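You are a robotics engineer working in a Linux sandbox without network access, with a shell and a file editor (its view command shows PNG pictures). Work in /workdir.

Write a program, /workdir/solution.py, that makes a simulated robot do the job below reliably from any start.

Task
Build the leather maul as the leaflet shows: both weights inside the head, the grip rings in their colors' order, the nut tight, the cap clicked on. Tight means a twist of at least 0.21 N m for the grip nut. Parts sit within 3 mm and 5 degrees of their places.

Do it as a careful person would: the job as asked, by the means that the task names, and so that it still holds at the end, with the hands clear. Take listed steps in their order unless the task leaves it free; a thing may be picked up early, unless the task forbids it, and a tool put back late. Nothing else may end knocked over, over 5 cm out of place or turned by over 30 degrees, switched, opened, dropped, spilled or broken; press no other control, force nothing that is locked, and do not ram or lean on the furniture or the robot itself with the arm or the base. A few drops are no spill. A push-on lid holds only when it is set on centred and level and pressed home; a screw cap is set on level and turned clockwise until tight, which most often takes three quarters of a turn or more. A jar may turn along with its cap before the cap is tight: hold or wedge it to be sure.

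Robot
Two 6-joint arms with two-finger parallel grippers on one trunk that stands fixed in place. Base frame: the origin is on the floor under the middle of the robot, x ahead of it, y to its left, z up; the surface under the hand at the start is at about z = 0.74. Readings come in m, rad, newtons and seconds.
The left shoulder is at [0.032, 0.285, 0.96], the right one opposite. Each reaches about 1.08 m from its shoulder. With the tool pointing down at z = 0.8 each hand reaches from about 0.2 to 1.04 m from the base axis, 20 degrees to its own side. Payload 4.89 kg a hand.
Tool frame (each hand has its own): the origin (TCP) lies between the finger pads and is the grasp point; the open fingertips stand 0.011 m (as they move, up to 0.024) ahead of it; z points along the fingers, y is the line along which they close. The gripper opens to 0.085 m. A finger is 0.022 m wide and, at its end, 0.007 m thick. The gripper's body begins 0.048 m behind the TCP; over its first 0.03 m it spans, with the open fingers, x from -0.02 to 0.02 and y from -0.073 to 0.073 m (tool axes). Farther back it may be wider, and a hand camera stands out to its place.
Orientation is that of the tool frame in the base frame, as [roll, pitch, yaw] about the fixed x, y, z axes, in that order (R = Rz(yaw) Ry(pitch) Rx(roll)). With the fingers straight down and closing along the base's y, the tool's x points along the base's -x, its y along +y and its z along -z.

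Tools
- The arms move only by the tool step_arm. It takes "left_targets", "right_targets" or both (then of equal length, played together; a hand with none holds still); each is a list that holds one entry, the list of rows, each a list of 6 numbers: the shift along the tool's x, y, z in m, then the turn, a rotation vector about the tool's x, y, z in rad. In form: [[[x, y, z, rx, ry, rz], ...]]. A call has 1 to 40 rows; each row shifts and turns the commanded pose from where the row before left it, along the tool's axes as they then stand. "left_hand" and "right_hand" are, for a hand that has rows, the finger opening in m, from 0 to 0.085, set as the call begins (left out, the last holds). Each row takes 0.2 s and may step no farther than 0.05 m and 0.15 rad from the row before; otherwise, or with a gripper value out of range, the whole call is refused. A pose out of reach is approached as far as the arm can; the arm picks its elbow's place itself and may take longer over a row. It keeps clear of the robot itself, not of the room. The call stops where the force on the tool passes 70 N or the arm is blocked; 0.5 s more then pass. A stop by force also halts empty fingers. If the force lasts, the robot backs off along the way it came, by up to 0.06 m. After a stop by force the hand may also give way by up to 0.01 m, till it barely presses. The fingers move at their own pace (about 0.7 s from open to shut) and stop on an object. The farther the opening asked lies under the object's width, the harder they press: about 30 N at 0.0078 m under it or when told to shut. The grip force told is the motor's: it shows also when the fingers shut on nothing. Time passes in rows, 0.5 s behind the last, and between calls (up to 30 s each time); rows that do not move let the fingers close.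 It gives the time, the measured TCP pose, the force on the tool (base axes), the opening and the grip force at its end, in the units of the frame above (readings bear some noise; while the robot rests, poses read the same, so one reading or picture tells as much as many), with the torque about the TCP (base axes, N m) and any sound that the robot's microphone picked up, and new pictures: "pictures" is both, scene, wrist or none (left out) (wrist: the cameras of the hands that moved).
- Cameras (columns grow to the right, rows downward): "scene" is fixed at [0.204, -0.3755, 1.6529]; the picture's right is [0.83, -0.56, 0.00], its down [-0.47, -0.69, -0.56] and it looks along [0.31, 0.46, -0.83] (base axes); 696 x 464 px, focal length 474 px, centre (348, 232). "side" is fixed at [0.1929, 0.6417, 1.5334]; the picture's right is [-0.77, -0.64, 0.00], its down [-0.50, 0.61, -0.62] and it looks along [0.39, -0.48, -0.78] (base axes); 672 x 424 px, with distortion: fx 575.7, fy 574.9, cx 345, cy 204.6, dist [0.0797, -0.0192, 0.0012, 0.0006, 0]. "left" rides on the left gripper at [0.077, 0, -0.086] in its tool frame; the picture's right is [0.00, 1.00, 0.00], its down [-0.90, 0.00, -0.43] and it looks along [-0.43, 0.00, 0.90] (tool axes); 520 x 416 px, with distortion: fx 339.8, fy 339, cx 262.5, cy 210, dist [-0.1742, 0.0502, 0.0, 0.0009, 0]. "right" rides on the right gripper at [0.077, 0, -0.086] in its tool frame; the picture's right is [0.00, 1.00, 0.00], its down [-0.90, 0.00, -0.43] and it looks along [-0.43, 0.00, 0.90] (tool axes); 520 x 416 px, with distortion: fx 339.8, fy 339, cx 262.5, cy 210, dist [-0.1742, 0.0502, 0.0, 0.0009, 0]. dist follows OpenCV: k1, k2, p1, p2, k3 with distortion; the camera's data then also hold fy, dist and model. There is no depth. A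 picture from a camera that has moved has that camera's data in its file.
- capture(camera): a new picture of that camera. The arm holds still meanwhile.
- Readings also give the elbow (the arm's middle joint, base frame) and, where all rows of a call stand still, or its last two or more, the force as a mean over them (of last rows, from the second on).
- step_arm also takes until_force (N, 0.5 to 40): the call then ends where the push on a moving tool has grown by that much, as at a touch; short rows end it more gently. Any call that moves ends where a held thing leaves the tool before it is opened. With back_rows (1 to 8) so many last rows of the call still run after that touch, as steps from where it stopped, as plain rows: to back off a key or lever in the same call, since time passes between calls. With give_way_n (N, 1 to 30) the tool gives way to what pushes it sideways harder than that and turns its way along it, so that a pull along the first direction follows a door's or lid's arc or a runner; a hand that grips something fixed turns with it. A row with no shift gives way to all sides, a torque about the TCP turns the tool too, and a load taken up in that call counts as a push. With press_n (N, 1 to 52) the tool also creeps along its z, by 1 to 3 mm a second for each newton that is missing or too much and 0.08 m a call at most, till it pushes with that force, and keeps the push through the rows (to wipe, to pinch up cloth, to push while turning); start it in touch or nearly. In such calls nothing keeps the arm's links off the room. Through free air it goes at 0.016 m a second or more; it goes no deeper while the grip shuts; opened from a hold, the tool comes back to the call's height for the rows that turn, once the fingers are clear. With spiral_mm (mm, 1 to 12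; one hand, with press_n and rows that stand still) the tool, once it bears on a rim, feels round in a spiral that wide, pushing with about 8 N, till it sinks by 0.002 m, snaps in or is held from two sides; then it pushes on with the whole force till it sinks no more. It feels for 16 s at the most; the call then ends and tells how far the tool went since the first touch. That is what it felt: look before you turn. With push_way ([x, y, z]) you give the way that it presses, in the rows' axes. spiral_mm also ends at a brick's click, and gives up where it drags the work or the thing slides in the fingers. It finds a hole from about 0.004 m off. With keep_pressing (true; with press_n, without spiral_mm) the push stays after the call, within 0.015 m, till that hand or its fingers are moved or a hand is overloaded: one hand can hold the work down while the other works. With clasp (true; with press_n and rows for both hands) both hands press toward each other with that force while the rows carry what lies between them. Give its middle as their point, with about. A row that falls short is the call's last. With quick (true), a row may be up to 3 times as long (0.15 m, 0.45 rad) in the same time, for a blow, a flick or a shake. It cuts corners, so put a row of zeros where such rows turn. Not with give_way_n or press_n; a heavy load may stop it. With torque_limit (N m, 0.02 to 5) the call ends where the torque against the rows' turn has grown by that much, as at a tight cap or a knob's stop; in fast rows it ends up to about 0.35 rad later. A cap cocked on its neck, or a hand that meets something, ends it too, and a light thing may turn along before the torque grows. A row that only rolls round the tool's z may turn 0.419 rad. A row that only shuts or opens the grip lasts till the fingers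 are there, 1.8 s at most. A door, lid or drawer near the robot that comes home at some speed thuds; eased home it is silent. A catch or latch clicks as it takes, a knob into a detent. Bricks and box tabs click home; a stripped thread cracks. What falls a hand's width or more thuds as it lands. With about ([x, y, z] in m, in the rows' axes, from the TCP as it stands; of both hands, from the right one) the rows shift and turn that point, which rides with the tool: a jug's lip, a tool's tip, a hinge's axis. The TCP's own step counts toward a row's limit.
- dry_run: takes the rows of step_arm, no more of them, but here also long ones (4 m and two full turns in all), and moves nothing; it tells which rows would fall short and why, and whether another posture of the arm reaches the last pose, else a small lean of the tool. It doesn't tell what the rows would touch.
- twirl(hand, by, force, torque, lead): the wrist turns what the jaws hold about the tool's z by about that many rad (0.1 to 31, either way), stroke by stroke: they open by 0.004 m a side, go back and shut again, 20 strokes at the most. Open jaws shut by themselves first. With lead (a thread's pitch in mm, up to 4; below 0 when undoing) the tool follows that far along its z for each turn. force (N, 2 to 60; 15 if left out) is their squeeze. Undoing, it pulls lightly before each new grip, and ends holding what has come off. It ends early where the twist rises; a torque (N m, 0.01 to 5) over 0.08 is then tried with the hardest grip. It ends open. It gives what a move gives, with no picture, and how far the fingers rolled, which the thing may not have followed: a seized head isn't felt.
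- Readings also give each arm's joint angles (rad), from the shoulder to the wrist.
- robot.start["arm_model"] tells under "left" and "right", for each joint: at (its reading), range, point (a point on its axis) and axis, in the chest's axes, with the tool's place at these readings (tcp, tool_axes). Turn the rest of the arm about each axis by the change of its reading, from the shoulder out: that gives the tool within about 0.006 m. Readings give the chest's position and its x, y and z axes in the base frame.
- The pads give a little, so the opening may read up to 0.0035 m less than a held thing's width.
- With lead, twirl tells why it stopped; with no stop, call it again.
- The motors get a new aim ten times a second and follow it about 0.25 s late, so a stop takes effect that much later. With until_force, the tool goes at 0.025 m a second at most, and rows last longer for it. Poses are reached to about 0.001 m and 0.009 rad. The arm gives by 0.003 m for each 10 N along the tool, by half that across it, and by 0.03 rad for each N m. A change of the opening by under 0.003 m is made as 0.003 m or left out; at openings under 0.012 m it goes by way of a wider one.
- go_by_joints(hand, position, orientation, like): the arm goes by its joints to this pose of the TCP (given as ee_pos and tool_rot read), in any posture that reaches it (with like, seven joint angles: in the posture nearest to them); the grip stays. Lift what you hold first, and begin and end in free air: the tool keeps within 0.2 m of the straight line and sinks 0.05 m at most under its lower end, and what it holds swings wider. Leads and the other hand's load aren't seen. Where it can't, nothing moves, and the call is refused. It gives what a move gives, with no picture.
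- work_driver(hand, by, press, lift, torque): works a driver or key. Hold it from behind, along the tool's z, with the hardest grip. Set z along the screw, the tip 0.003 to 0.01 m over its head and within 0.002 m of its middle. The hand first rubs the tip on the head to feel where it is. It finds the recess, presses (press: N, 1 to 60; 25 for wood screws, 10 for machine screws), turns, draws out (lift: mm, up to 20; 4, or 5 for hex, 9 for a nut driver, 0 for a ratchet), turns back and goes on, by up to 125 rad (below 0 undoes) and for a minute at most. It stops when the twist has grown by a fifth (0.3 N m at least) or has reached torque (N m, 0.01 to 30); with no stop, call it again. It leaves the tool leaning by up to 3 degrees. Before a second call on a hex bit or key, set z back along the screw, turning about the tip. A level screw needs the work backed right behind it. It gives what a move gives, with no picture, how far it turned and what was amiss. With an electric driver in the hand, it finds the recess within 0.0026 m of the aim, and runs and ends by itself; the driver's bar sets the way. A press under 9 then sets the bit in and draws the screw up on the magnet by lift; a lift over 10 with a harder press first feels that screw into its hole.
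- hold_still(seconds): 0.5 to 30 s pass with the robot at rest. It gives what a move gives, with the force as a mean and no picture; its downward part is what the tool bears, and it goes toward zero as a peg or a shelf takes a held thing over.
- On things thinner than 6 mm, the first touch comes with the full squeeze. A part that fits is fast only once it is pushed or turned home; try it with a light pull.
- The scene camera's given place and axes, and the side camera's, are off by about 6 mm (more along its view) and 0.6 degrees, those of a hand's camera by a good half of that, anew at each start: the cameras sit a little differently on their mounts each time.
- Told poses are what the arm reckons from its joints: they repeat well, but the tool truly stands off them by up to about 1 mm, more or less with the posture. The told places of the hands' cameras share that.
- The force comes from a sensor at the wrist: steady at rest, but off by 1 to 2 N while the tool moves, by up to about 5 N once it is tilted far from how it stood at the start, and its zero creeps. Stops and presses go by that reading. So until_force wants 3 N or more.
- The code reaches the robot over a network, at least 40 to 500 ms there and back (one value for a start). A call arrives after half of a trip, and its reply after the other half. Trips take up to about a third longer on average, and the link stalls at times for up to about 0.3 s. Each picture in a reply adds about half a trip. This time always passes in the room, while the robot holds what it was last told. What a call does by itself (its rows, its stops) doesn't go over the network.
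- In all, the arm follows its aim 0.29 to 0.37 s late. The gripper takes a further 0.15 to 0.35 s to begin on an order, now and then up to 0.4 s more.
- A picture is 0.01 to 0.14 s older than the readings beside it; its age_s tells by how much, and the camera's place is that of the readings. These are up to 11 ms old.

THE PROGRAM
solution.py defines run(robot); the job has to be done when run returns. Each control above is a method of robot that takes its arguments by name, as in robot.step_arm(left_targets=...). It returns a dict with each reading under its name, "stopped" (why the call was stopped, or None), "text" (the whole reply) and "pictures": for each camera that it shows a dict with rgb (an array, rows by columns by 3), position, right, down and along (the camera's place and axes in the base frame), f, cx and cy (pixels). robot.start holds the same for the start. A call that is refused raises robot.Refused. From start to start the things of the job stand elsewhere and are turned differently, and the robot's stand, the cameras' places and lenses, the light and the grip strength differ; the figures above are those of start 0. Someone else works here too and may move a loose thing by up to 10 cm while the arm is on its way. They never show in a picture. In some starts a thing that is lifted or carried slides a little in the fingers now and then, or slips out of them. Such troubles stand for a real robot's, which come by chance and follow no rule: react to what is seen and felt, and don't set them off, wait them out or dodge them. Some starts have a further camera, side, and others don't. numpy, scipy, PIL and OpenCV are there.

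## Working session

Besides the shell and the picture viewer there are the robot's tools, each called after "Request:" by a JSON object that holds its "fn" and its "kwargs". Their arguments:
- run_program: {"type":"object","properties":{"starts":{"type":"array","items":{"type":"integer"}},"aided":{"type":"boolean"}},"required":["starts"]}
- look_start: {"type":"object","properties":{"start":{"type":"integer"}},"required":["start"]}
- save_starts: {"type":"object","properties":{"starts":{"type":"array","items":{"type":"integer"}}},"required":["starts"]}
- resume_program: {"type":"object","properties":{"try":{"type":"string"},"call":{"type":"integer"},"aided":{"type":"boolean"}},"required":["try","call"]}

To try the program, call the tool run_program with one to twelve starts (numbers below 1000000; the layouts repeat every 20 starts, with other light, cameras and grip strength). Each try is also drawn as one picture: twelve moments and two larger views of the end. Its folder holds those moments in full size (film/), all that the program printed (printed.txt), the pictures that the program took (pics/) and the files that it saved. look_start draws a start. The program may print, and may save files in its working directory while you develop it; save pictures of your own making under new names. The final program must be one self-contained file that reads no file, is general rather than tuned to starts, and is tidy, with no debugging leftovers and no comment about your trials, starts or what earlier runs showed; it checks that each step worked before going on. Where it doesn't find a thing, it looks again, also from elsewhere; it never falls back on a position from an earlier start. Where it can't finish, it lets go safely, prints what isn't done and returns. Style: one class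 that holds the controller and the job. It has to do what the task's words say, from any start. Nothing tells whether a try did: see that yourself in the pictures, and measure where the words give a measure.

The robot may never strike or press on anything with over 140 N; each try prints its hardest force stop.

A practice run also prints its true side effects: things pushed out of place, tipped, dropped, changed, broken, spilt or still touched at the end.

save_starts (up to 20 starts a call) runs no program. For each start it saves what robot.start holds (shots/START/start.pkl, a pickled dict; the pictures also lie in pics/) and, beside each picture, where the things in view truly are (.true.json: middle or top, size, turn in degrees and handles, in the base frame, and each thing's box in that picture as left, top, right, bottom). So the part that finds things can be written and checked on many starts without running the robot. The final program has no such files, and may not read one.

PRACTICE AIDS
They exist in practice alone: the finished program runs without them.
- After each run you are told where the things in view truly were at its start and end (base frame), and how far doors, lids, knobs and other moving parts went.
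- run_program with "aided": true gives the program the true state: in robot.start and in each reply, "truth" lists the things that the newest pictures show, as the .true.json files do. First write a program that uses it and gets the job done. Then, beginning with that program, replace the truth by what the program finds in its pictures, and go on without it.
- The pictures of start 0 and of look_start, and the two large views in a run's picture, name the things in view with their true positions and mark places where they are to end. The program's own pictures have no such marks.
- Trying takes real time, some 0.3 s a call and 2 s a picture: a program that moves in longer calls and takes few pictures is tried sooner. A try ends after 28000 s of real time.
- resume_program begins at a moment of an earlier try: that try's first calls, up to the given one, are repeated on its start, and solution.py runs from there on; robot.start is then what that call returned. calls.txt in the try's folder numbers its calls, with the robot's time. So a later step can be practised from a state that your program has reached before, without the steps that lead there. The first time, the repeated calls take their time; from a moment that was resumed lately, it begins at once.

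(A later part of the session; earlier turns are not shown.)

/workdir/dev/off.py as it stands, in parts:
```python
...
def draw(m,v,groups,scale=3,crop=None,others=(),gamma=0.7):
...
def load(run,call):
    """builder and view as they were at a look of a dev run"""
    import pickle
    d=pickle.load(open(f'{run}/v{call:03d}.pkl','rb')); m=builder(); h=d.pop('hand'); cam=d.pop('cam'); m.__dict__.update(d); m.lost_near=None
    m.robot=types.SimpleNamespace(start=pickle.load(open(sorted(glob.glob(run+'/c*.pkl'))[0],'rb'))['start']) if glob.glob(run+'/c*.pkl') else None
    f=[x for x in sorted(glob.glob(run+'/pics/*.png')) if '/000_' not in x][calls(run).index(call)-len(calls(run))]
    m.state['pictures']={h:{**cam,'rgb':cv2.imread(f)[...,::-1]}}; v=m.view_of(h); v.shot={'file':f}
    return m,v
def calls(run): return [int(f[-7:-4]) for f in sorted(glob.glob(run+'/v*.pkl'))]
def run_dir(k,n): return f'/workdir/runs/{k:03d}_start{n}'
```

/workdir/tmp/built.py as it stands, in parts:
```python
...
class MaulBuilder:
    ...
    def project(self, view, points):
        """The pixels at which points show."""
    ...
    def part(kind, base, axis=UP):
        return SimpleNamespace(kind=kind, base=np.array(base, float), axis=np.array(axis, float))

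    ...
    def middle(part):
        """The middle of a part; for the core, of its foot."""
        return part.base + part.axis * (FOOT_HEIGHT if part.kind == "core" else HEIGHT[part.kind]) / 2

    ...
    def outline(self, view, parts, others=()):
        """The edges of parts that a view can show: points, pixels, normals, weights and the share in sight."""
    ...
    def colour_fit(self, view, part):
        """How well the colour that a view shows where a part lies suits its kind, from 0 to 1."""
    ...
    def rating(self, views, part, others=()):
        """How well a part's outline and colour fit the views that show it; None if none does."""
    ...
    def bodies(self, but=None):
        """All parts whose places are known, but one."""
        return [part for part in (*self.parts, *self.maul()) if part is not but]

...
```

```bash
cd /workdir && cat dev/wrap.py dev/tests.py dev/off.py dev/fake.py; ls runs | tail -30; free -m
```

```text
# ---- development wrapper
import pickle, time, traceback, os
np.set_printoptions(precision=4, suppress=True, linewidth=200)
def _kind(name):
    return {'maul core':'core','maul weight':'weight','maul head':'head','brass collar':'collar','pommel disc':'pommel','grip nut':'nut','end cap':'cap'}.get(name,name.replace(' grip',''))
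CORES={0: [0.495, -0.071], 1: [0.511, 0.051], 2: [0.63, -0.118], 3: [0.605, 0.075], 4: [0.632, -0.011], 5: [0.596, -0.092], 6: [0.583, 0.134], 7: [0.44, -0.143], 8: [0.514, 0.086], 9: [0.591, -0.048], 10: [0.489, 0.178], 11: [0.578, -0.165], 12: [0.711, 0.061], 13: [0.621, 0.032], 14: [0.56, 0.024], 15: [0.604, 0.175], 16: [0.577, -0.091], 17: [0.533, -0.003], 18: [0.536, -0.052], 19: [0.639, -0.052]}
class Dev(MaulBuilder):
    def __init__(m, robot):
        m.f=open('log.txt','w'); m.calls=0; m.truth=None; m.events=[]
        super().__init__(robot)
    def log(m,*a): print(f"[{m.calls} {m.state.get('time',0):.0f}s]",*a,file=m.f,flush=True)
    def event(m,t): m.events.append(f'{m.calls}:{t}'); m.log('!!',t)
    def extra(m):
        return ' | '.join(l for l in m.state['text'].split('\n') if not l.startswith(('left_','right_','chest','time','left joints','right joints','stops so')) and l)[:200]
    def command(m,hand,rows,opening=None,**o):
        r=super().command(hand,rows,opening,**o); m.calls+=1; s=m.state
        if 'pictures' in o: m.truth=s.get('truth')
        else: m.log('   ',hand[0],len(rows),o or '',m.pose(hand),'F',s[hand+'_force'],'op',s[hand+'_opening'],s[hand+'_finger_force'],m.extra())
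        if 'heard' in s['text'] and 'press_n' not in o: m.event(m.extra())
        return r
    def look(m,hand):
        v=super().look(hand); v.call=m.calls
        pickle.dump(dict(hand=hand,state={k:x for k,x in m.state.items() if k!='pictures'},cam={k:x for k,x in m.state['pictures'][hand].items() if k!='rgb'},**m.snapshot()),open(f'v{m.calls:03d}.pkl','wb'))
        return v
    def snapshot(m): return {k:getattr(m,k) for k in('eye','mount','board','core','parts','held','built','tight','nut_height','board_tint')}
    def err(m,p):
        c=p.base+p.axis*HEIGHT[p.kind]/2
        T=[t for t in m.truth or [] if _kind(t['name'])==p.kind]
        if not T: return ''
        t=min(T,key=lambda t:np.linalg.norm(t['centre']-c))
        return f"err {(1000*(c-t['centre'])).round(1)} tilt {np.degrees(np.arccos(min(1,p.axis[2]))):.1f}/{t['tilt']}"
    def take_stock(m,views,wanted):
        t=time.process_time(); old=m.bodies(); r=super().take_stock(views,wanted)
        m.log('stock',len(views),'views',round(time.process_time()-t),'s missing',r,[f'{p.kind} {p.base.round(3)} {p.axis.round(2)} {p.rating:.2f}' for p in m.bodies() if hasattr(p,'rating') and not any(p is q for q in old) and (len(wanted)<5 or p.rating<0.6 or p.axis[2]<0.99)]); return r
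    def feel_board(m): super().feel_board(); m.log('board top',m.board.top,m.board.centre,m.board.half); m.events.append(f'top {m.board.top:.4f}')
    def review(m,view,target=None):
        old=list(m.parts); r=super().review(view,target)
        gone=[p.kind for p in old if not any(p is q for q in m.parts)]
        if gone: m.event(f'gone {gone}')
        if target is not None: m.log('review',target.kind,m.rating([view],target,m.bodies(target)),m.err(target))
        return r
    def fit_held(m,view,held):
        h,s=super().fit_held(view,held); m.log('held',f'{s:.2f}','slid',(1000*(h.base-held.base)).round(1),m.err(m.in_base(h,*view.tool))); return h,s
    def fit_maul(m,view,others=(),more=0):
        b=m.core.base; r=super().fit_maul(view,others,more); m.log('maul',r,f'{m.score(view,m.maul(more),[*m.parts,*others]):.2f}','moved',(1000*(m.core.base-b)).round(1),m.err(m.core))
        if not r: m.event('no maul')
        return r
    def lower(m,hand,yaw,height,aside=0.0):
        r=super().lower(hand,yaw,height,aside); m.log('lower met',r and round(1000*(r-height),1),'aim',round(height,4))
        if r and r>height+0.004: m.event(f'jam {ORDER[m.built]} at {r:.3f}')
        return r
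    def rod_in_sight(m,hand):
        r=super().rod_in_sight(hand)
        if not r: m.event('rod not in sight')
        return r
    def height_on_rod(m,view,kind,low,high):
        h,s=super().height_on_rod(view,kind,low,high); m.log('seat',kind,f'{s:.2f}',round(1000*(h-m.seat(m.built)),1),round(h,4),m.err(m.part(kind,m.on_rod(h)))); return h,s
    def search(m): m.event(f'search {m.missing()}'); return super().search()
    def set_down(m,hand): m.event('set down '+m.held[hand].kind); return super().set_down(hand)
    def let_go(m):
        import sys; m.event('TROUBLE '+str(sys.exc_info()[1])); return super().let_go()
    def add_next(m):
        pickle.dump({**m.snapshot(),'start':{k:x for k,x in m.robot.start.items() if k in('arm_model','chest axes','chest position')}},open(f'c{m.calls:03d}.pkl','wb')); return super().add_next()
    def tighten(m):
        pickle.dump({**m.snapshot(),'start':{k:x for k,x in m.robot.start.items() if k in('arm_model','chest axes','chest position')}},open(f'c{m.calls:03d}.pkl','wb')); m.log('===== tighten'); return super().tighten()
    def survey(m):
        super().survey(); m.layout=min(CORES,key=lambda n:np.linalg.norm(CORES[n]-m.core.base[:2])) if m.core is not None and m.core.axis[2]>0.9 else 7
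        m.todo=list(TESTS.get(m.layout,[]))
    todo=[]
    def due(m,what):
        if (what,m.built) in m.todo: m.todo.remove((what,m.built)); m.event(f'TEST {what} {ORDER[m.built]}'); return True
    def misplace(m): m.core.base=m.core.base+[0.05,-0.06,0]
    def lose(m,hand): m.set_opening(hand,m.opening(hand)+0.012); m.set_opening(hand,0.0); m.check_hold(hand)
    def aim(m,hand):
        if m.due('before'): m.misplace()
        r=super().aim(hand)
        if m.due('after'): m.misplace()
        if m.due('drop'): m.lose(hand)
        if m.due('tip'):
            m.feel(hand,[m.holding(m.held[hand],m.on_rod(HEIGHT['core']+z),r[0][3]) for z in (0.03,0.005,-0.006)]); m.lose(hand)
        return r
    def pick(m,part,hand,way):
        m.log('===== pick',part.kind,hand,np.degrees(way[-1][3:]).round(),part.base,part.axis); super().pick(part,hand,way)
        if m.due('carry'): m.rise(hand); m.go(hand,[m.shifted(m.pose(hand),0.4*np.r_[(m.core.base-part.base)[:2],0])]); m.lose(hand)
    def plan_hold(m):
        if m.due('hold'): m.misplace()
        return super().plan_hold()
    def take_step(m):
        if m.built>=STOP.get(getattr(m,'layout',None),99): raise KeyboardInterrupt
        return super().take_step()
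class Proxy:
    def __init__(s,r): s.r=r; s.start=r.start; s.Refused=r.Refused; s.step_arm=r.step_arm; s.hold_still=r.hold_still
    def twirl(s,**k):
        try: st=s.m.state=s.r.twirl(**k)
        except s.Refused as e: s.m.event('twirl refused '+str(e)); s.m.calls+=1; raise
        s.m.calls+=1; s.m.log('twirl',k,s.m.pose(k['hand']),st[k['hand']+'_wrist_torque'],s.m.extra()); return st
def run(robot):
    p=Proxy(robot)
    if RESUME:
        d=pickle.load(open(RESUME,'rb')); p.start={**robot.start,**d.pop('start'),'pictures':{h:{'position':np.zeros(3)} for h in HANDS}}
    m=p.m=Dev(p)
    if RESUME:
        m.__dict__.update(d); m.survey=lambda:None; m.calibrate=lambda h:None; m.calls=int(RESUME[-7:-4])
    try: m.build()
    except KeyboardInterrupt: pass
    except Exception:
        m.log(traceback.format_exc()); print('CRASH',traceback.format_exc()[-300:])
    print('built',m.built,'tight',m.tight,'t',round(m.state['time']),'cpu',round(time.process_time()),'; '.join(m.events)[:900])
STOP={}
TESTS={0:[('before',0),('tip',7)],1:[('after',1),('drop',13)],6:[('before',6),('carry',14)],9:[('drop',0),('drop',12)],
       16:[('drop',2),('hold',14)],17:[('drop',3),('drop',8),('after',10)],18:[('tip',1),('tip',13)],19:[('drop',4),('tip',14)]}
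"""offline harness: saved pictures -> views"""
import json,glob,os,sys,types,numpy as np,cv2
from scipy.spatial.transform import Rotation as Rot
np.set_printoptions(precision=2,suppress=True,linewidth=170)
def module(parts=None):
    fs=parts or sorted(glob.glob('/workdir/dev/p[0-9]_*.py'))
    src=''.join(open(f).read() for f in fs)
    open('/workdir/tmp/built.py','w').write(src)
    M=types.ModuleType('built'); exec(compile(src,'/workdir/tmp/built.py','exec'),M.__dict__); return M
S=module()
def kind(name):
    return {'maul core':'core','maul weight':'weight','maul head':'head','brass collar':'collar','pommel disc':'pommel','grip nut':'nut','end cap':'cap'}.get(name,name.replace(' grip',''))
def builder():
    m=S.MaulBuilder.__new__(S.MaulBuilder); m.mount={}; m.board_tint={}; m.sightings=[]; m.state={}; m.eye={h:np.array([0.077,0,-0.086]) for h in S.HANDS}; m.tight=False; m.nut_height=S.THREAD_TOP; m.built=0; m.parts=[]; m.core=None; m.stack=[]
    m.board=types.SimpleNamespace(top=0.752); return m
CAM=np.array([[0,1,0],[-np.cos(np.radians(25.4)),0,-np.sin(np.radians(25.4))],[-np.sin(np.radians(25.4)),0,np.cos(np.radians(25.4))]]).T
def shots(run):
    if os.path.exists(run+'/shots.json'):
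        sh=json.load(open(run+'/shots.json'))
        for i,x in enumerate(sh): x['file']=f'{run}/shot{i:03d}.png'; x['i']=i
        return sh
    out=[]
    n=int(run.split('start')[-1])%20; th={}
    for f in glob.glob(f'/workdir/shots/{n}/pics/*.true.json'):
        for t in json.load(open(f))['things']: th[(t['name'],tuple(t['centre']))]=t
    for i,f in enumerate(sorted(glob.glob(run+'/pics/*.png'))):
        if '/000_' in f: continue
        c=json.load(open(f[:-4]+'.json')); A=np.array([c['right'],c['down'],c['along']]).T@CAM.T
        out.append(dict(tag='survey',hand=f[:-4].split('_')[-1],cam=c,file=f,i=i,opening=0.085,rot=list(Rot.from_matrix(A).as_euler('xyz')),truth=list(th.values()),n=0))
    return out
def view(m,x):
    A=Rot.from_euler('xyz',x['rot']).as_matrix(); h=x['hand']
    m.state[h+'_tool_rot']=x['rot']; m.state[h+'_ee_pos']=np.array(x['cam']['position'])-A@[0.077,0,-0.086]
    m.state[h+'_opening']=x['opening']
    m.state['pictures']={h:{**x['cam'],'rgb':cv2.imread(x['file'])[...,::-1]}}; v=m.view_of(h); v.shot=x; v.tool=m.tool(h); return v
def truth(m,x):
    out=[]
    for t in x['truth']:
        k=kind(t['name'])
        if k in S.HEIGHT:
            p=m.part(k,np.array(t['centre'])-[0,0,S.HEIGHT[k]/2]); p.tilt=t['tilt']
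            if abs(p.base[2]-0.752)<0.0012: p.base[2]=0.752
            out.append(p)
    return out
def draw(m,v,groups,scale=3,crop=None,others=(),gamma=0.7):
    im=(255*(np.clip(cv2.imread(v.shot['file']) if hasattr(v,'shot') else v.image[...,::-1],0,255)/255.)**gamma).astype(np.uint8)
    im=cv2.resize(im,None,fx=scale,fy=scale,interpolation=cv2.INTER_CUBIC)
    im[cv2.resize(v.free,None,fx=scale,fy=scale,interpolation=0)==0,0]=140
    for g in groups:
        o=m.outline(v,g,others)
        for p,w in zip(o.pixels,o.weights):
            cv2.circle(im,tuple(int(a) for a in np.round((p+0.5)*scale-0.5)),0 if scale<4 else 1,(0,255,0) if w>0.9 else (255,255,0),-1)
    if crop: im=im[crop[1]*scale:crop[3]*scale,crop[0]*scale:crop[2]*scale]
    return im
def true_view(m,run,x):
    import pickle
    global MOUNTS
    if 'MOUNTS' not in globals(): MOUNTS=pickle.load(open('/workdir/tmp/mounts.pkl','rb'))
    m.mount={h:MOUNTS[run][h][0] for h in S.HANDS}
    v=view(m,x); b=MOUNTS[run][x['hand']][1]; v.place=v.place+b; v.tool=(v.tool[0]+b,v.tool[1]); return v
def R(n,k='010'): return f'/workdir/runs/{k}_start{n}'
def twists(shift=(),turn=()):
    return [np.r_[s,0,0,0] for s in shift]+[np.r_[0,0,0,t] for t in turn]
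def load(run,call):
    """builder and view as they were at a look of a dev run"""
    import pickle
    d=pickle.load(open(f'{run}/v{call:03d}.pkl','rb')); m=builder(); h=d.pop('hand'); cam=d.pop('cam'); m.__dict__.update(d); m.lost_near=None
    m.robot=types.SimpleNamespace(start=pickle.load(open(sorted(glob.glob(run+'/c*.pkl'))[0],'rb'))['start']) if glob.glob(run+'/c*.pkl') else None
    f=[x for x in sorted(glob.glob(run+'/pics/*.png')) if '/000_' not in x][calls(run).index(call)-len(calls(run))]
    m.state['pictures']={h:{**cam,'rgb':cv2.imread(f)[...,::-1]}}; v=m.view_of(h); v.shot={'file':f}
    return m,v
def calls(run): return [int(f[-7:-4]) for f in sorted(glob.glob(run+'/v*.pkl'))]
def run_dir(k,n): return f'/workdir/runs/{k:03d}_start{n}'
"""kinematic stand-in for the robot and the vision, to check planning without the simulator"""
import pickle,json,glob,sys,time,numpy as np,types
sys.path.insert(0,'/workdir/dev')
from off import S,kind
from scipy.spatial.transform import Rotation as Rot
class Fake:
    class Refused(Exception): pass
    def __init__(s,n):
        s.start=pickle.load(open(f'/workdir/shots/{n}/start.pkl','rb')); th={}
        for f in glob.glob(f'/workdir/shots/{n}/pics/*.true.json'):
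            for t in json.load(open(f))['things']: th[(t['name'],tuple(t['centre']))]=t
        s.truth=list(th.values()); s.st=dict(s.start); s.m=None; s.notes=[]
    def step_arm(s,**k):
        st=s.st=dict(s.st); st['text']='heard: snap'
        for h in('left','right'):
            if h+'_targets' not in k: continue
            p=np.array(st[h+'_ee_pos']);R=Rot.from_euler('xyz',st[h+'_tool_rot']).as_matrix(); q=np.array(st[h+'_joint angles'])
            rows=k[h+'_targets'][0]; assert 0<len(rows)<=40
            for r in rows:
                assert np.linalg.norm(r[:3])<=0.05 and np.linalg.norm(r[3:])<=0.15,r
                p=p+R@r[:3];R=R@Rot.from_rotvec(r[3:]).as_matrix()
                q2=s.m.solve(h,np.r_[p,np.arctan2(-R[0,1],R[1,1]),np.arctan2(R[2,0],-R[2,2])],q)
                if q2 is None: s.notes.append(f'unreachable {h} {p.round(2)}') if not s.notes or 'unreach' not in s.notes[-1] else 0
                else: q=q2
            st[h+'_ee_pos']=list(p);st[h+'_tool_rot']=list(Rot.from_matrix(R).as_euler('xyz'));st[h+'_joint angles']=list(q)
            if h+'_hand' in k: st[h+'_opening']=k[h+'_hand'] or s.m.expect
            st['time']+=0.2*len(rows)+0.8
        return st
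    def twirl(s,**k): return {**s.st,'text':'rose to the torque','fingers rolled':40}
class B(S.MaulBuilder):
    def survey(m):
        st=m.robot.start; m.find_board([m.view_of(h) for h in S.HANDS])
        m.board.half=np.array([0.1625,0.4175]); m.look_round(m.board_outlooks())
        for t in m.robot.truth:
            k=kind(t['name'])
            if k not in S.HEIGHT: continue
            c=np.array(t['centre']); ax=S.UP
            if t['tilt']>60: a=m.rng.uniform(0,6.28) if k!='core' else m.rng.choice([1.57,-1.57])+m.rng.uniform(-.4,.4); ax=np.r_[np.cos(a),np.sin(a),0]
            elif t['tilt']>10: ax=np.array([-np.sin(.63),0,np.cos(.63)]); c[0]=m.board.centre[0]-m.board.half[0]-0.007
            if k=='core' and ax[2]<.5: c=c-0.107*ax
            m.enter(m.settled(k,c,ax))
        for k in m.missing():
            m.robot.notes.append('added '+k); m.enter(m.settled(k,m.free_spots(0.03)[0],S.UP))
        m.shuffle()
    def shuffle(m): pass
    def look(m,h): return types.SimpleNamespace(tool=m.tool(h),hand=h)
    def review(m,v,t=None): return True
    def calibrate(m,h): pass
    def polish(m,v,p,*a,**k): m.expect=m.width(p.kind); return p
    def fit_held(m,v,h): return h,1
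    def fit_maul(m,*a,**k): return True
    def rod_in_sight(m,h): return True
    def score(m,*a): return 1
    def height_on_rod(m,v,k,lo,hi): return lo,1
    def search(m): raise S.Trouble('search '+str(m.needed()))
    def tighten(m): m.expect=0.056; return super().tighten()
    def pick(m,p,h,w): m.robot.notes.append(f"{p.kind[:3]}{h[0].upper()}{np.degrees(w[-1][4]):.0f}"); return super().pick(p,h,w)
    def set_down(m,h): m.robot.notes.append('DOWN'); return super().set_down(h)
    def let_go(m): m.robot.notes.append('LETGO '+str(sys.exc_info()[1])); return super().let_go()
    def plan_thread(m,h,held,o,st):
        r=super().plan_thread(h,held,o,st)
        if r and h in m.held and held.kind in S.HEAVY and r[1]-m.seat(m.built)>0.001: m.robot.notes.append(f'fall{1000*(r[1]-m.seat(m.built)):.0f}')
        return r
def go(n,cls=B,seed=0):
    r=Fake(n); m=cls(r); r.m=m; m.rng=np.random.default_rng(seed+n); t=time.time(); m.build()
    print(n,m.built,f"sim {r.st['time']:.0f} cpu {time.time()-t:.0f}",' '.join(r.notes),flush=True)
if __name__=='__main__':
    for n in map(int,sys.argv[1:]): go(n)
010_start2
010_start3
010_start8
010_start9
011_start3
012_start0
013_start22
013_start23
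013_start24
013_start25
013_start27
013_start28
013_start30
013_start31
013_start32
013_start33
013_start34
013_start35
015_start40
015_start41
015_start44
015_start45
015_start46
015_start47
015_start49
015_start54
015_start56
015_start57
015_start58
015_start59
               total        used        free      shared  buff/cache   available
Mem:            3984         341        3539          13         329        3642
Swap:              0           0           0
```

```bash
cd /workdir && for s in 40 41 46 58; do echo "== $s"; grep '!!' runs/015_start$s/log.txt | cut -c1-170; done; echo; tail -8 runs/015_start57/log.txt | cut -c1-200
```

```text
== 40
[26 82s] !! TEST before weight
[63 191s] !! jam head at 0.048
[134 374s] !! TEST tip red ring
[138 383s] !! TROUBLE the red ring slipped out of the fingers
[139 384s] !! search ['red ring']
[210 548s] !! TROUBLE the pommel could not be brought to the rod
[210 548s] !! set down pommel
== 41
[41 109s] !! TEST after weight
[45 122s] !! rod not in sight
[225 525s] !! TEST drop nut
[226 527s] !! heard: thud
[227 529s] !! heard: thud
[228 530s] !! heard: thud, thud, thud
[228 530s] !! TROUBLE the nut slipped out of the fingers
[228 530s] !! search ['nut']
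[233 544s] !! TROUBLE no hand can take the nut
[233 544s] !! search ['nut']
[240 566s] !! gone ['nut']
[240 566s] !! TROUBLE the nut is no longer where it was
[241 568s] !! search ['nut']
[252 600s] !! set down cap
[257 612s] !! TROUBLE no hand can take the nut
[257 612s] !! search ['nut']
[264 638s] !! gone ['nut']
[264 638s] !! TROUBLE the nut is no longer where it was
[265 640s] !! search ['nut']
[270 659s] !! TROUBLE no hand can take the nut
== 46
[41 124s] !! TROUBLE the weight slipped out of the fingers
[42 125s] !! search ['weight']
[46 133s] !! gone ['pommel']
[48 142s] !! gone ['pommel']
[61 174s] !! search ['pommel']
[105 293s] !! jam black ring at 0.087
[129 348s] !! TEST before cream ring
[216 536s] !! gone ['pommel']
[216 536s] !! TROUBLE the pommel is no longer where it was
[217 537s] !! search ['pommel']
[222 551s] !! TROUBLE no hand can take the pommel
[222 551s] !! search ['pommel']
[298 876s] !! TEST carry cap
[301 881s] !! heard: thud
[303 884s] !! TROUBLE the cap slipped out of the fingers
[303 884s] !! search ['cap']
== 58
[41 121s] !! TEST tip weight
[43 132s] !! heard: thud
[45 136s] !! TROUBLE the weight slipped out of the fingers
[46 137s] !! search ['weight']
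[51 155s] !! TROUBLE no hand can take the weight
[51 155s] !! search ['weight']
[72 222s] !! gone ['weight']
[72 222s] !! TROUBLE the weight is no longer where it was
[73 224s] !! search ['weight']
[84 257s] !! set down cap
[89 273s] !! TROUBLE no hand can take the weight
[89 273s] !! search ['weight']
[109 342s] !! gone ['weight']
[109 342s] !! TROUBLE the weight is no longer where it was
[110 345s] !! search ['weight']
[128 410s] !! TROUBLE no hand can take the weight

[246 605s] maul True 0.64 moved [-0.5  0.1  0. ] err [-0.2 -0.5  0. ] tilt 0.0/0
[246 605s] !! TEST after brown ring
[247 607s]     r 3  [ 0.583  -0.0625  1.0114 -0.0006  0.002 ] F [-0.8, 1.1, 1.1] op 0.0336 33.2 
[248 611s]     r 17 {'until_force': 4.0} [ 0.5825 -0.063   0.9308 -0.0006  0.002 ] F [-1.0, 1.4, 0.9] op 0.0336 33.1 
[248 611s] lower met None aim 0.158
[249 612s] !! rod not in sight
[250 614s]     r 4  [ 0.5956 -0.0624  1.0298  0.0004  0.005 ] F [0.1, 1.0, -0.2] op 0.0336 32.8 
[251 615s] held 0.73 slid [-0.1 -0.1 -0. ] err [ 0.5  0.5 -0.2] tilt 0.5/0
```

```bash
cd /workdir && for s in 46 47 49 57 59; do echo "== $s"; grep -B6 -A3 '!! jam' runs/015_start$s/log.txt | cut -c1-190 | head -24; done
```

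```text
== 46
[102 283s]     r 15  [ 0.6975  0.0215  1.0285 -0.7803  0.922 ] F [-0.2, 0.2, -0.2] op 0.0332 21.3 
[103 284s] held 0.82 slid [ 0.9  0.8 -0.5] err [1.5 0.3 0.8] tilt 0.2/0
[103 284s] maul True 0.67 moved [-0.5 -0.2  0. ] err [ 0.9  0.3 -0.2] tilt 0.0/0
[104 286s]     r 5  [ 0.5931  0.1261  1.0084 -0.7875  0.925 ] F [0.4, 0.1, 0.2] op 0.0332 20.6 
[105 293s]     r 33 {'until_force': 4.0} [ 0.5931  0.1262  0.8621 -0.7889  0.924 ] F [1.1, -0.2, 0.1] op 0.0332 20.5 stopped in row 33 (right hand): the force on the tool changed by as much 
[105 293s] lower met 8.9 aim 0.078
[105 293s] !! jam black ring at 0.087
[106 295s]     r 2  [ 0.592   0.127   0.8622 -0.7881  0.922 ] F [0.5, 0.5, 0.3] op 0.0476 0.0 
[107 296s]     r 4  [ 0.5928  0.1269  1.0299 -0.7849  0.921 ] F [0.3, 0.3, 0.1] op 0.0476 0.1 
[108 298s]     r 4  [ 0.6987  0.0211  1.0271 -0.7855  0.925 ] F [0.3, 0.2, 0.1] op 0.0476 0.0 
== 47
[95 289s]     r 16  [ 0.6699 -0.0142  1.0266  1.8379  0.923 ] F [-0.1, -1.6, 0.8] op 0.0327 33.1 
[96 290s] held 0.77 slid [ 0.3  0.6 -0.4] err [-0.4 -1.3 -0.6] tilt 0.1/0
[96 290s] maul True 0.60 moved [ 0.  -0.2  0. ] err [-0.6 -1.9 -1.1] tilt 0.0/0
[97 292s]     r 5  [ 0.713  -0.1628  1.0096  1.8325  0.928 ] F [-0.4, -0.8, 0.2] op 0.0327 32.5 
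[98 300s]     r 33 {'until_force': 4.0} [ 0.7127 -0.1632  0.8624  1.8345  0.927 ] F [-0.1, 0.7, -0.3] op 0.0327 33.1 stopped in row 32 (right hand): the force on the tool changed by as much 
[98 300s] lower met 9.5 aim 0.078
[98 300s] !! jam black ring at 0.088
[99 301s]     r 2  [ 0.7134 -0.1641  0.8626  1.8345  0.927 ] F [-1.0, -0.6, 0.6] op 0.0479 0.1 
[100 303s]     r 4  [ 0.713  -0.1647  1.0281  1.8345  0.925 ] F [-1.1, -1.1, 0.1] op 0.0479 0.1 
[101 304s]     r 4  [ 0.6726 -0.0143  1.028   1.8347  0.92  ] F [-0.8, -1.2, 0.6] op 0.0479 0.1 
== 49
[117 318s]     r 12  [ 0.5911 -0.2116  1.0281 -1.5701  0.927 ] F [-1.3, -0.1, 1.3] op 0.0336 40.8 
[118 319s] held 0.79 slid [ 0.2  0.  -0.5] err [ 0.2 -0.1  0.1] tilt 0.5/0
[118 319s] maul True 0.66 moved [ 0.2 -0.1  0. ] err [ 0.  -0.2 -0.7] tilt 0.0/0
[119 321s]     r 5  [ 0.5902 -0.0623  1.0087 -1.5681  0.934 ] F [-1.5, -0.1, 1.3] op 0.0336 40.7 
[120 327s]     r 30 {'until_force': 4.0} [ 0.5912 -0.0612  0.872  -1.5771  0.934 ] F [-1.6, -1.7, 1.4] op 0.0336 40.9 stopped in row 30 (right hand): the force on the tool changed by as much
[120 327s] lower met 5.9 aim 0.0913
[120 327s] !! jam brown ring at 0.097
[121 329s]     r 2  [ 0.5915 -0.0607  0.8722 -1.5765  0.942 ] F [-0.9, 0.0, 1.7] op 0.0477 0.1 
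[122 330s]     r 4  [ 0.5911 -0.0601  1.028  -1.571   0.941 ] F [-1.4, -0.1, 1.9] op 0.0477 0.0 
[123 332s]     r 4  [ 0.5909 -0.2122  1.0284 -1.5751  0.93  ] F [-1.5, 0.7, 1.7] op 0.0477 0.1 
== 57
[139 373s]     r 17  [0.4539 0.14   1.029  2.0855 0.925 ] F [-1.8, -4.2, 1.0] op 0.0328 32.9 
[140 374s] held 0.72 slid [ 0.4  0.1 -0.4] err [ 0.3 -0.   0.5] tilt 0.5/1
[140 374s] maul True 0.63 moved [1. 0. 0.] err [ 0.1 -0.2  0. ] tilt 0.0/0
[141 376s]     r 5  [0.5277 0.0082 1.0096 2.0959 0.921 ] F [-0.4, -3.2, 0.8] op 0.0328 32.9 
[142 382s]     r 33 {'until_force': 4.0} [0.5279 0.0077 0.8821 2.0939 0.921 ] F [-3.2, -2.8, -0.1] op 0.0328 33.4 stopped in row 29 (right hand): the force on the tool changed by as much as 
[142 382s] lower met 27.9 aim 0.078
[142 382s] !! jam black ring at 0.106
[143 384s]     r 2  [0.5279 0.0077 0.8821 2.0959 0.921 ] F [-2.0, -3.5, 0.5] op 0.048 0.0 
[144 386s]     r 4  [0.5285 0.0066 1.029  2.0974 0.918 ] F [-1.6, -3.5, 1.4] op 0.048 0.1 
[145 387s]     r 4  [0.45   0.1405 1.0288 2.0991 0.92  ] F [-1.4, -3.8, 0.7] op 0.048 0.1 
== 59
[101 273s]     l 16  [ 0.5243 -0.1653  1.0295 -2.3519  0.922 ] F [-1.2, -0.2, 1.5] op 0.0328 24.2 
[102 273s] held 0.80 slid [ 0.2 -0.  -0.3] err [ 0.4 -0.5  0. ] tilt 0.2/0
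[102 273s] maul True 0.70 moved [ 0.5 -0.9  0. ] err [ 0.5 -0.3 -0.4] tilt 0.0/0
[103 276s]     l 5  [ 0.6315 -0.0599  1.0098 -2.3609  0.923 ] F [-1.0, -1.5, 1.7] op 0.0328 24.0 
[104 283s]     l 33 {'until_force': 4.0} [ 0.6319 -0.0592  0.8646 -2.3591  0.93  ] F [-2.7, -2.6, 2.4] op 0.0328 24.3 stopped in row 32 (left hand): the force on the tool changed by as much 
[104 283s] lower met 10.8 aim 0.078
[104 283s] !! jam black ring at 0.089
[105 284s]     l 2  [ 0.6324 -0.0585  0.8645 -2.3603  0.93  ] F [-1.4, -0.8, 1.6] op 0.048 0.0 
[106 286s]     l 4  [ 0.6325 -0.0585  1.0286 -2.3543  0.931 ] F [-1.1, -0.5, 1.4] op 0.048 0.0 
[107 287s]     l 4  [ 0.5238 -0.1656  1.0282 -2.3563  0.926 ] F [-0.7, -0.8, 1.7] op 0.048 0.0 
```

```bash
cd /workdir && for s in 41 58 46 56; do echo "== $s"; grep -E 'stock|!! (TR|gone|search|TEST)|review' runs/015_start$s/log.txt | grep -v 'review [a-z ]* 0\.[6-9]' | cut -c1-230; done
```

```text
== 41
[14 30s] stock 6 views 4 s missing [] []
[17 50s] stock 6 views 3 s missing [] []
[37 101s] review weight 0.592500206014758 err [0.1 0.5 0.2] tilt 0.0/0
[41 109s] !! TEST after weight
[205 488s] review pommel 0.5650641499917539 err [1.  0.7 0.2] tilt 0.0/0
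[225 525s] !! TEST drop nut
[228 530s] !! TROUBLE the nut slipped out of the fingers
[228 530s] !! search ['nut']
[232 538s] stock 2 views 3 s missing [] ['nut [0.801 0.126 0.75 ] [0.77 0.01 0.63] 0.68']
[233 544s] !! TROUBLE no hand can take the nut
[233 544s] !! search ['nut']
[237 553s] stock 2 views 2 s missing [] ['nut [ 0.471 -0.047  0.752] [-0.87  0.    0.49] 0.61']
[240 566s] !! gone ['nut']
[240 566s] review nut 0.12421937763430409 err [  366.6 -1909.6   742. ] tilt 60.6/90
[240 566s] !! TROUBLE the nut is no longer where it was
[241 568s] !! search ['nut']
[245 581s] stock 2 views 4 s missing [] ['nut [0.799 0.05  0.75 ] [0.72 0.01 0.69] 0.67']
[257 612s] !! TROUBLE no hand can take the nut
[257 612s] !! search ['nut']
[261 624s] stock 2 views 2 s missing [] ['nut [ 0.472 -0.144  0.752] [-0.87  0.06  0.48] 0.63']
[264 638s] !! gone ['nut']
[264 638s] review nut 0.015926526015045284 err [  367.  -2006.3   742.1] tilt 61.0/90
[264 638s] !! TROUBLE the nut is no longer where it was
[265 640s] !! search ['nut']
[269 653s] stock 2 views 3 s missing [] ['nut [ 0.8   -0.014  0.75 ] [0.72 0.01 0.69] 0.61']
[270 659s] !! TROUBLE no hand can take the nut
== 58
[14 35s] stock 6 views 4 s missing [] []
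[18 58s] stock 6 views 3 s missing [] []
[41 121s] !! TEST tip weight
[45 136s] !! TROUBLE the weight slipped out of the fingers
[46 137s] !! search ['weight']
[50 148s] stock 2 views 3 s missing [] ['weight [ 0.804 -0.21   0.751] [0.77 0.02 0.64] 0.50']
[51 155s] !! TROUBLE no hand can take the weight
[51 155s] !! search ['weight']
[55 165s] stock 2 views 2 s missing ['weight'] []
[69 202s] stock 8 views 10 s missing [] ['weight [0.621 0.352 0.754] [-0.01  0.92  0.38] 0.49']
[72 222s] !! gone ['weight']
[72 222s] review weight 0.13132906515691511 err [ 84.4 410.8 -12.1] tilt 67.5/0
[72 222s] !! TROUBLE the weight is no longer where it was
[73 224s] !! search ['weight']
[77 236s] stock 2 views 4 s missing [] ['weight [0.776 0.112 0.753] [0.88 0.   0.47] 0.46']
[89 273s] !! TROUBLE no hand can take the weight
[89 273s] !! search ['weight']
[93 285s] stock 2 views 3 s missing ['weight'] []
[106 320s] stock 8 views 11 s missing [] ['weight [0.617 0.352 0.754] [-0.02  0.93  0.38] 0.51']
[109 342s] !! gone ['weight']
[109 342s] review weight 0.13937724427855383 err [ 81.  411.2 -12.5] tilt 67.8/0
[109 342s] !! TROUBLE the weight is no longer where it was
[110 345s] !! search ['weight']
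[114 356s] stock 2 views 4 s missing ['weight'] []
[127 395s] stock 8 views 11 s missing [] ['weight [ 0.815 -0.21   0.752] [ 0.88 -0.01  0.47] 0.45']
[128 410s] !! TROUBLE no hand can take the weight
== 46
[14 30s] stock 6 views 15 s missing [] []
[18 62s] stock 6 views 4 s missing [] []
[35 111s] review weight 0.5913034456760499 err [ 0.6  0.  -0.2] tilt 0.0/0
[41 124s] !! TROUBLE the weight slipped out of the fingers
[42 125s] !! search ['weight']
[46 133s] !! gone ['pommel']
[46 133s] stock 2 views 3 s missing [] ['weight [0.561 0.277 0.752] [0. 0. 1.] 0.64', 'pommel [0.53  0.282 0.771] [1.   0.01 0.02] 0.59']
[48 142s] !! gone ['pommel']
[61 174s] !! search ['pommel']
[65 184s] stock 2 views 3 s missing [] ['pommel [0.53  0.077 0.771] [1.   0.   0.02] 0.45']
[129 348s] !! TEST before cream ring
[216 536s] !! gone ['pommel']
[216 536s] review pommel 0.0808861608490969 err [-267.3  -19.6   14.1] tilt 89.0/0
[216 536s] !! TROUBLE the pommel is no longer where it was
[217 537s] !! search ['pommel']
[221 546s] stock 2 views 2 s missing [] ['pommel [0.855 0.208 0.753] [0.74 0.   0.67] 0.53']
[222 551s] !! TROUBLE no hand can take the pommel
[222 551s] !! search ['pommel']
[226 560s] stock 2 views 0 s missing [] ['pommel [0.803 0.098 0.752] [0. 0. 1.] 0.76']
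[298 876s] !! TEST carry cap
[303 884s] !! TROUBLE the cap slipped out of the fingers
[303 884s] !! search ['cap']
[307 893s] stock 2 views 0 s missing [] ['cap [0.661 0.042 0.752] [0. 0. 1.] 0.87']
== 56
[14 32s] stock 6 views 4 s missing [] []
[18 54s] stock 6 views 3 s missing [] []
[56 162s] !! TEST drop head
[59 170s] !! TROUBLE the head slipped out of the fingers
[59 170s] !! search ['head']
[63 181s] stock 2 views 6 s missing ['head'] []
[76 218s] stock 8 views 17 s missing ['head'] []
[89 265s] stock 14 views 20 s missing ['head'] []
[89 265s] !! TROUBLE the head is not to be found
[89 265s] !! search ['head']
[102 315s] stock 6 views 21 s missing ['head'] []
[115 366s] stock 12 views 22 s missing ['head'] []
[115 366s] !! TROUBLE the head is not to be found
[115 366s] !! search ['head']
[128 418s] stock 6 views 18 s missing ['head'] []
[141 465s] stock 12 views 19 s missing ['head'] []
[141 465s] !! TROUBLE the head is not to be found
[141 465s] !! search ['head']
[154 514s] stock 6 views 16 s missing ['head'] []
[167 559s] stock 12 views 15 s missing ['head'] []
[167 559s] !! TROUBLE the head is not to be found
[167 559s] !! search ['head']
[180 604s] stock 6 views 15 s missing ['head'] []
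[193 648s] stock 12 views 17 s missing ['head'] []
[193 648s] !! TROUBLE the head is not to be found
[193 648s] !! search ['head']
[206 696s] stock 6 views 15 s missing ['head'] []
[219 740s] stock 12 views 16 s missing ['head'] []
[219 740s] !! TROUBLE the head is not to be found
```

```bash
cd /workdir && ls runs/015_start46 | grep -v pkl; cat runs/015_start46/printed.txt | cut -c1-600; ls runs/015_start46/film
```

```text
calls.txt
film
film.png
log.txt
pics
printed.txt
solution.py
built 15 tight True t 934 cpu 105 top 0.7518; 41:TROUBLE the weight slipped out of the fingers; 42:search ['weight']; 46:gone ['pommel']; 48:gone ['pommel']; 61:search ['pommel']; 105:jam black ring at 0.087; 129:TEST before cream ring; 216:gone ['pommel']; 216:TROUBLE the pommel is no longer where it was; 217:search ['pommel']; 222:TROUBLE no hand can take the pommel; 222:search ['pommel']; 298:TEST carry cap; 301:heard: thud; 303:TROUBLE the cap slipped out of the fingers; 303:search ['cap']
00_0s.png
01_25s.png
02_72s.png
03_117s.png
04_150s.png
05_204s.png
06_257s.png
07_329s.png
08_409s.png
09_569s.png
10_759s.png
11_934s.png
```

```bash
cd /workdir && grep -h stock runs/01[35]_*/log.txt | grep -v "missing \[\] \[\]" | cut -c1-220 | head -70; grep -l . runs/01[35]_*/log.txt | wc -l
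```

```text
[62 165s] stock 2 views 0 s missing [] ['head [0.557 0.366 0.752] [0. 0. 1.] 0.80']
[14 34s] stock 6 views 3 s missing [] ['core [0.605 0.076 0.752] [0. 0. 1.] 0.59']
[17 52s] stock 6 views 3 s missing [] ['core [0.605 0.076 0.752] [0. 0. 1.] 0.59']
[14 31s] stock 6 views 9 s missing [] ['brown ring [ 0.526 -0.224  0.749] [-0.58  0.    0.81] 0.80']
[18 56s] stock 6 views 3 s missing [] ['brown ring [ 0.526 -0.224  0.749] [-0.58  0.    0.81] 0.80']
[119 292s] stock 2 views 0 s missing [] ['cream ring [ 0.662 -0.097  0.752] [0. 0. 1.] 0.81']
[14 34s] stock 6 views 23 s missing ['black ring'] ['red ring [ 0.526 -0.209  0.749] [-0.57 -0.    0.82] 0.79', 'collar [ 0.699 -0.062  0.749] [-0.01  0.16  0.99] 0.62', 'brown ring [0.826 0.03  0.751] [ 0.3  -0.03  0.95
[18 75s] stock 6 views 6 s missing ['black ring'] ['red ring [ 0.526 -0.209  0.749] [-0.57 -0.    0.82] 0.79', 'collar [ 0.699 -0.062  0.749] [-0.01  0.16  0.99] 0.62', 'brown ring [0.826 0.03  0.751] [ 0.3  -0.03  0.95]
[27 103s] stock 2 views 3 s missing [] ['weight [0.584 0.169 0.748] [-0.43 -0.02  0.9 ] 0.52', 'black ring [0.675 0.1   0.74 ] [0. 0. 1.] 0.47']
[14 32s] stock 6 views 18 s missing [] ['core [ 0.556 -0.143  0.769] [-1.    0.02 -0.09] 0.48']
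[17 64s] stock 6 views 4 s missing [] ['core [ 0.556 -0.143  0.769] [-1.    0.01 -0.09] 0.48']
[26 102s] stock 2 views 7 s missing [] ['core [ 0.549 -0.144  0.768] [-0.99  0.01 -0.12] 0.54']
[218 472s] stock 2 views 0 s missing [] ['nut [0.643 0.177 0.752] [0. 0. 1.] 0.81']
[37 104s] stock 2 views 0 s missing [] ['weight [0.753 0.3   0.752] [0. 0. 1.] 0.72']
[117 281s] stock 2 views 0 s missing [] ['cream ring [ 0.677 -0.123  0.752] [0. 0. 1.] 0.79']
[14 30s] stock 6 views 11 s missing [] ['weight [0.492 0.21  0.755] [1.   0.02 0.  ] 0.51']
[18 55s] stock 6 views 3 s missing [] ['weight [0.492 0.21  0.754] [1.   0.02 0.  ] 0.51']
[195 453s] stock 2 views 0 s missing [] ['brown ring [ 0.63  -0.056  0.751] [0. 0. 1.] 0.81']
[14 33s] stock 6 views 9 s missing [] ['cream ring [ 0.524 -0.11   0.747] [-0.53 -0.    0.85] 0.61']
[18 59s] stock 6 views 3 s missing [] ['cream ring [ 0.524 -0.11   0.747] [-0.53 -0.    0.85] 0.61']
[144 398s] stock 2 views 2 s missing ['red ring'] []
[232 538s] stock 2 views 3 s missing [] ['nut [0.801 0.126 0.75 ] [0.77 0.01 0.63] 0.68']
[237 553s] stock 2 views 2 s missing [] ['nut [ 0.471 -0.047  0.752] [-0.87  0.    0.49] 0.61']
[245 581s] stock 2 views 4 s missing [] ['nut [0.799 0.05  0.75 ] [0.72 0.01 0.69] 0.67']
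[261 624s] stock 2 views 2 s missing [] ['nut [ 0.472 -0.144  0.752] [-0.87  0.06  0.48] 0.63']
[269 653s] stock 2 views 3 s missing [] ['nut [ 0.8   -0.014  0.75 ] [0.72 0.01 0.69] 0.61']
[14 32s] stock 6 views 11 s missing [] ['brown ring [ 0.527 -0.225  0.749] [-0.59 -0.01  0.81] 0.77']
[18 62s] stock 6 views 4 s missing [] ['brown ring [ 0.527 -0.225  0.75 ] [-0.6  -0.01  0.8 ] 0.77']
[14 30s] stock 6 views 11 s missing [] ['red ring [ 0.527 -0.21   0.749] [-0.58  0.01  0.82] 0.78']
[18 60s] stock 6 views 5 s missing [] ['red ring [ 0.526 -0.21   0.748] [-0.57  0.01  0.82] 0.78']
[46 133s] stock 2 views 3 s missing [] ['weight [0.561 0.277 0.752] [0. 0. 1.] 0.64', 'pommel [0.53  0.282 0.771] [1.   0.01 0.02] 0.59']
[65 184s] stock 2 views 3 s missing [] ['pommel [0.53  0.077 0.771] [1.   0.   0.02] 0.45']
[221 546s] stock 2 views 2 s missing [] ['pommel [0.855 0.208 0.753] [0.74 0.   0.67] 0.53']
[226 560s] stock 2 views 0 s missing [] ['pommel [0.803 0.098 0.752] [0. 0. 1.] 0.76']
[307 893s] stock 2 views 0 s missing [] ['cap [0.661 0.042 0.752] [0. 0. 1.] 0.87']
[14 30s] stock 6 views 29 s missing [] ['core [ 0.549 -0.144  0.769] [-0.99  0.01 -0.11] 0.56']
[17 69s] stock 6 views 5 s missing [] ['core [ 0.549 -0.144  0.768] [-0.99  0.01 -0.11] 0.56']
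[34 109s] stock 2 views 0 s missing [] ['weight [0.647 0.081 0.751] [0. 0. 1.] 0.65']
[240 576s] stock 2 views 0 s missing [] ['pommel [ 0.563 -0.01   0.751] [0. 0. 1.] 0.84']
[14 32s] stock 6 views 14 s missing [] ['weight [0.494 0.211 0.755] [1.   0.04 0.  ] 0.53']
[18 64s] stock 6 views 5 s missing [] ['weight [0.494 0.211 0.755] [1.   0.04 0.  ] 0.53']
[63 181s] stock 2 views 6 s missing ['head'] []
[76 218s] stock 8 views 17 s missing ['head'] []
[89 265s] stock 14 views 20 s missing ['head'] []
[102 315s] stock 6 views 21 s missing ['head'] []
[115 366s] stock 12 views 22 s missing ['head'] []
[128 418s] stock 6 views 18 s missing ['head'] []
[141 465s] stock 12 views 19 s missing ['head'] []
[154 514s] stock 6 views 16 s missing ['head'] []
[167 559s] stock 12 views 15 s missing ['head'] []
[180 604s] stock 6 views 15 s missing ['head'] []
[193 648s] stock 12 views 17 s missing ['head'] []
[206 696s] stock 6 views 15 s missing ['head'] []
[219 740s] stock 12 views 16 s missing ['head'] []
[14 30s] stock 6 views 4 s missing [] ['weight [ 0.52  -0.123  0.752] [0. 0. 1.] 0.59']
[17 50s] stock 6 views 3 s missing [] ['weight [ 0.52  -0.123  0.752] [0. 0. 1.] 0.59']
[63 162s] stock 2 views 7 s missing [] ['head [0.504 0.254 0.78 ] [-0.05  1.    0.  ] 0.78']
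[105 277s] stock 2 views 0 s missing [] ['collar [0.429 0.17  0.74 ] [0. 0. 1.] 0.67']
[132 350s] stock 2 views 0 s missing [] ['black ring [ 0.496 -0.11   0.752] [0. 0. 1.] 0.81']
[208 526s] stock 2 views 0 s missing [] ['red ring [ 0.587 -0.001  0.752] [0. 0. 1.] 0.81']
[50 148s] stock 2 views 3 s missing [] ['weight [ 0.804 -0.21   0.751] [0.77 0.02 0.64] 0.50']
[55 165s] stock 2 views 2 s missing ['weight'] []
[69 202s] stock 8 views 10 s missing [] ['weight [0.621 0.352 0.754] [-0.01  0.92  0.38] 0.49']
[77 236s] stock 2 views 4 s missing [] ['weight [0.776 0.112 0.753] [0.88 0.   0.47] 0.46']
[93 285s] stock 2 views 3 s missing ['weight'] []
[106 320s] stock 8 views 11 s missing [] ['weight [0.617 0.352 0.754] [-0.02  0.93  0.38] 0.51']
[114 356s] stock 2 views 4 s missing ['weight'] []
[127 395s] stock 8 views 11 s missing [] ['weight [ 0.815 -0.21   0.752] [ 0.88 -0.01  0.47] 0.45']
[14 32s] stock 6 views 20 s missing [] ['cap [0.923 0.145 0.75 ] [0.88 0.   0.48] 0.51']
[18 69s] stock 6 views 5 s missing [] ['cap [0.923 0.145 0.749] [ 0.88 -0.    0.48] 0.51']
24
```

```bash
cd /workdir && cat > tmp/ph.py <<'E'
import sys; sys.path.insert(0,'/workdir/dev')
from off import *
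cases=[(15,41,232,'nut',[0.801,0.126,0.75],[0.77,0.01,0.63]),(15,41,237,'nut',[0.471,-0.047,0.752],[-0.87,0,0.49]),(15,58,50,'weight',[0.804,-0.21,0.751],[0.77,0.02,0.64]),
(15,46,46,'pommel',[0.53,0.282,0.771],[1,0.01,0.02]),(15,46,65,'pommel',[0.53,0.077,0.771],[1,0,0.02]),(15,46,221,'pommel',[0.855,0.208,0.753],[0.74,0,0.67])]
ims=[]
for k,n,c,kind,b,a in cases:
    run=run_dir(k,n); cs=[x for x in calls(run) if x<=c][-2:]
    row=[]
    for cc in cs:
        m,v=load(run,cc); p=m.part(kind,b,np.array(a)/np.linalg.norm(a)); 
        px=m.project(v,m.middle(p)); o=m.outline(v,[p],m.bodies())
        print(n,cc,kind,px,o.share,m.rating([v],p,m.bodies()),m.colour_fit(v,p))
        im=draw(m,v,[[p]],scale=3); im=cv2.copyMakeBorder(im,600,600,600,600,cv2.BORDER_CONSTANT)
        x,y=np.clip((px*3).astype(int)+600,150,[im.shape[1]-150,im.shape[0]-150]); row.append(im[y-150:y+150,x-150:x+150])
    ims.append(np.vstack(row))
cv2.imwrite('tmp/a.png',np.hstack(ims))
E
OMP_NUM_THREADS=1 python3 tmp/ph.py
```

```text
41 230 nut [459.11 285.25] 1.0 0.6504008397101498 1.0
41 232 nut [144.3  362.28] 0.0 None 1.0
41 235 nut [ 31.45 164.74] 1.0 0.6127570152497187 1.0
41 237 nut [386.88 -96.9 ] 0.0 None 0.02217403439099256
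58 48 weight [335.42 401.98] 0.9141004862236628 0.49581671510768466 0.9364354285932305
58 50 weight [ 25.64 227.24] 1.0 0.4977027712568772 0.9373298774181331
46 44 pommel [264.05 171.89] 1.0 0.5566591027037935 0.991966797007577
46 46 pommel [285.03 195.6 ] 1.0 0.5832887241508049 0.9889911086480081
46 63 pommel [164.  313.3] 0.6182795698924731 0.3062674325132457 0.9961410318217838
46 65 pommel [148.07  56.4 ] 1.0 0.4740828851347693 0.9941002408423465
46 219 pommel [504.81 270.85] 0.9155844155844156 0.5126990345994197 0.9360590479263855
46 221 pommel [149.65 396.95] 0.0 None 0.9986133818848949
```

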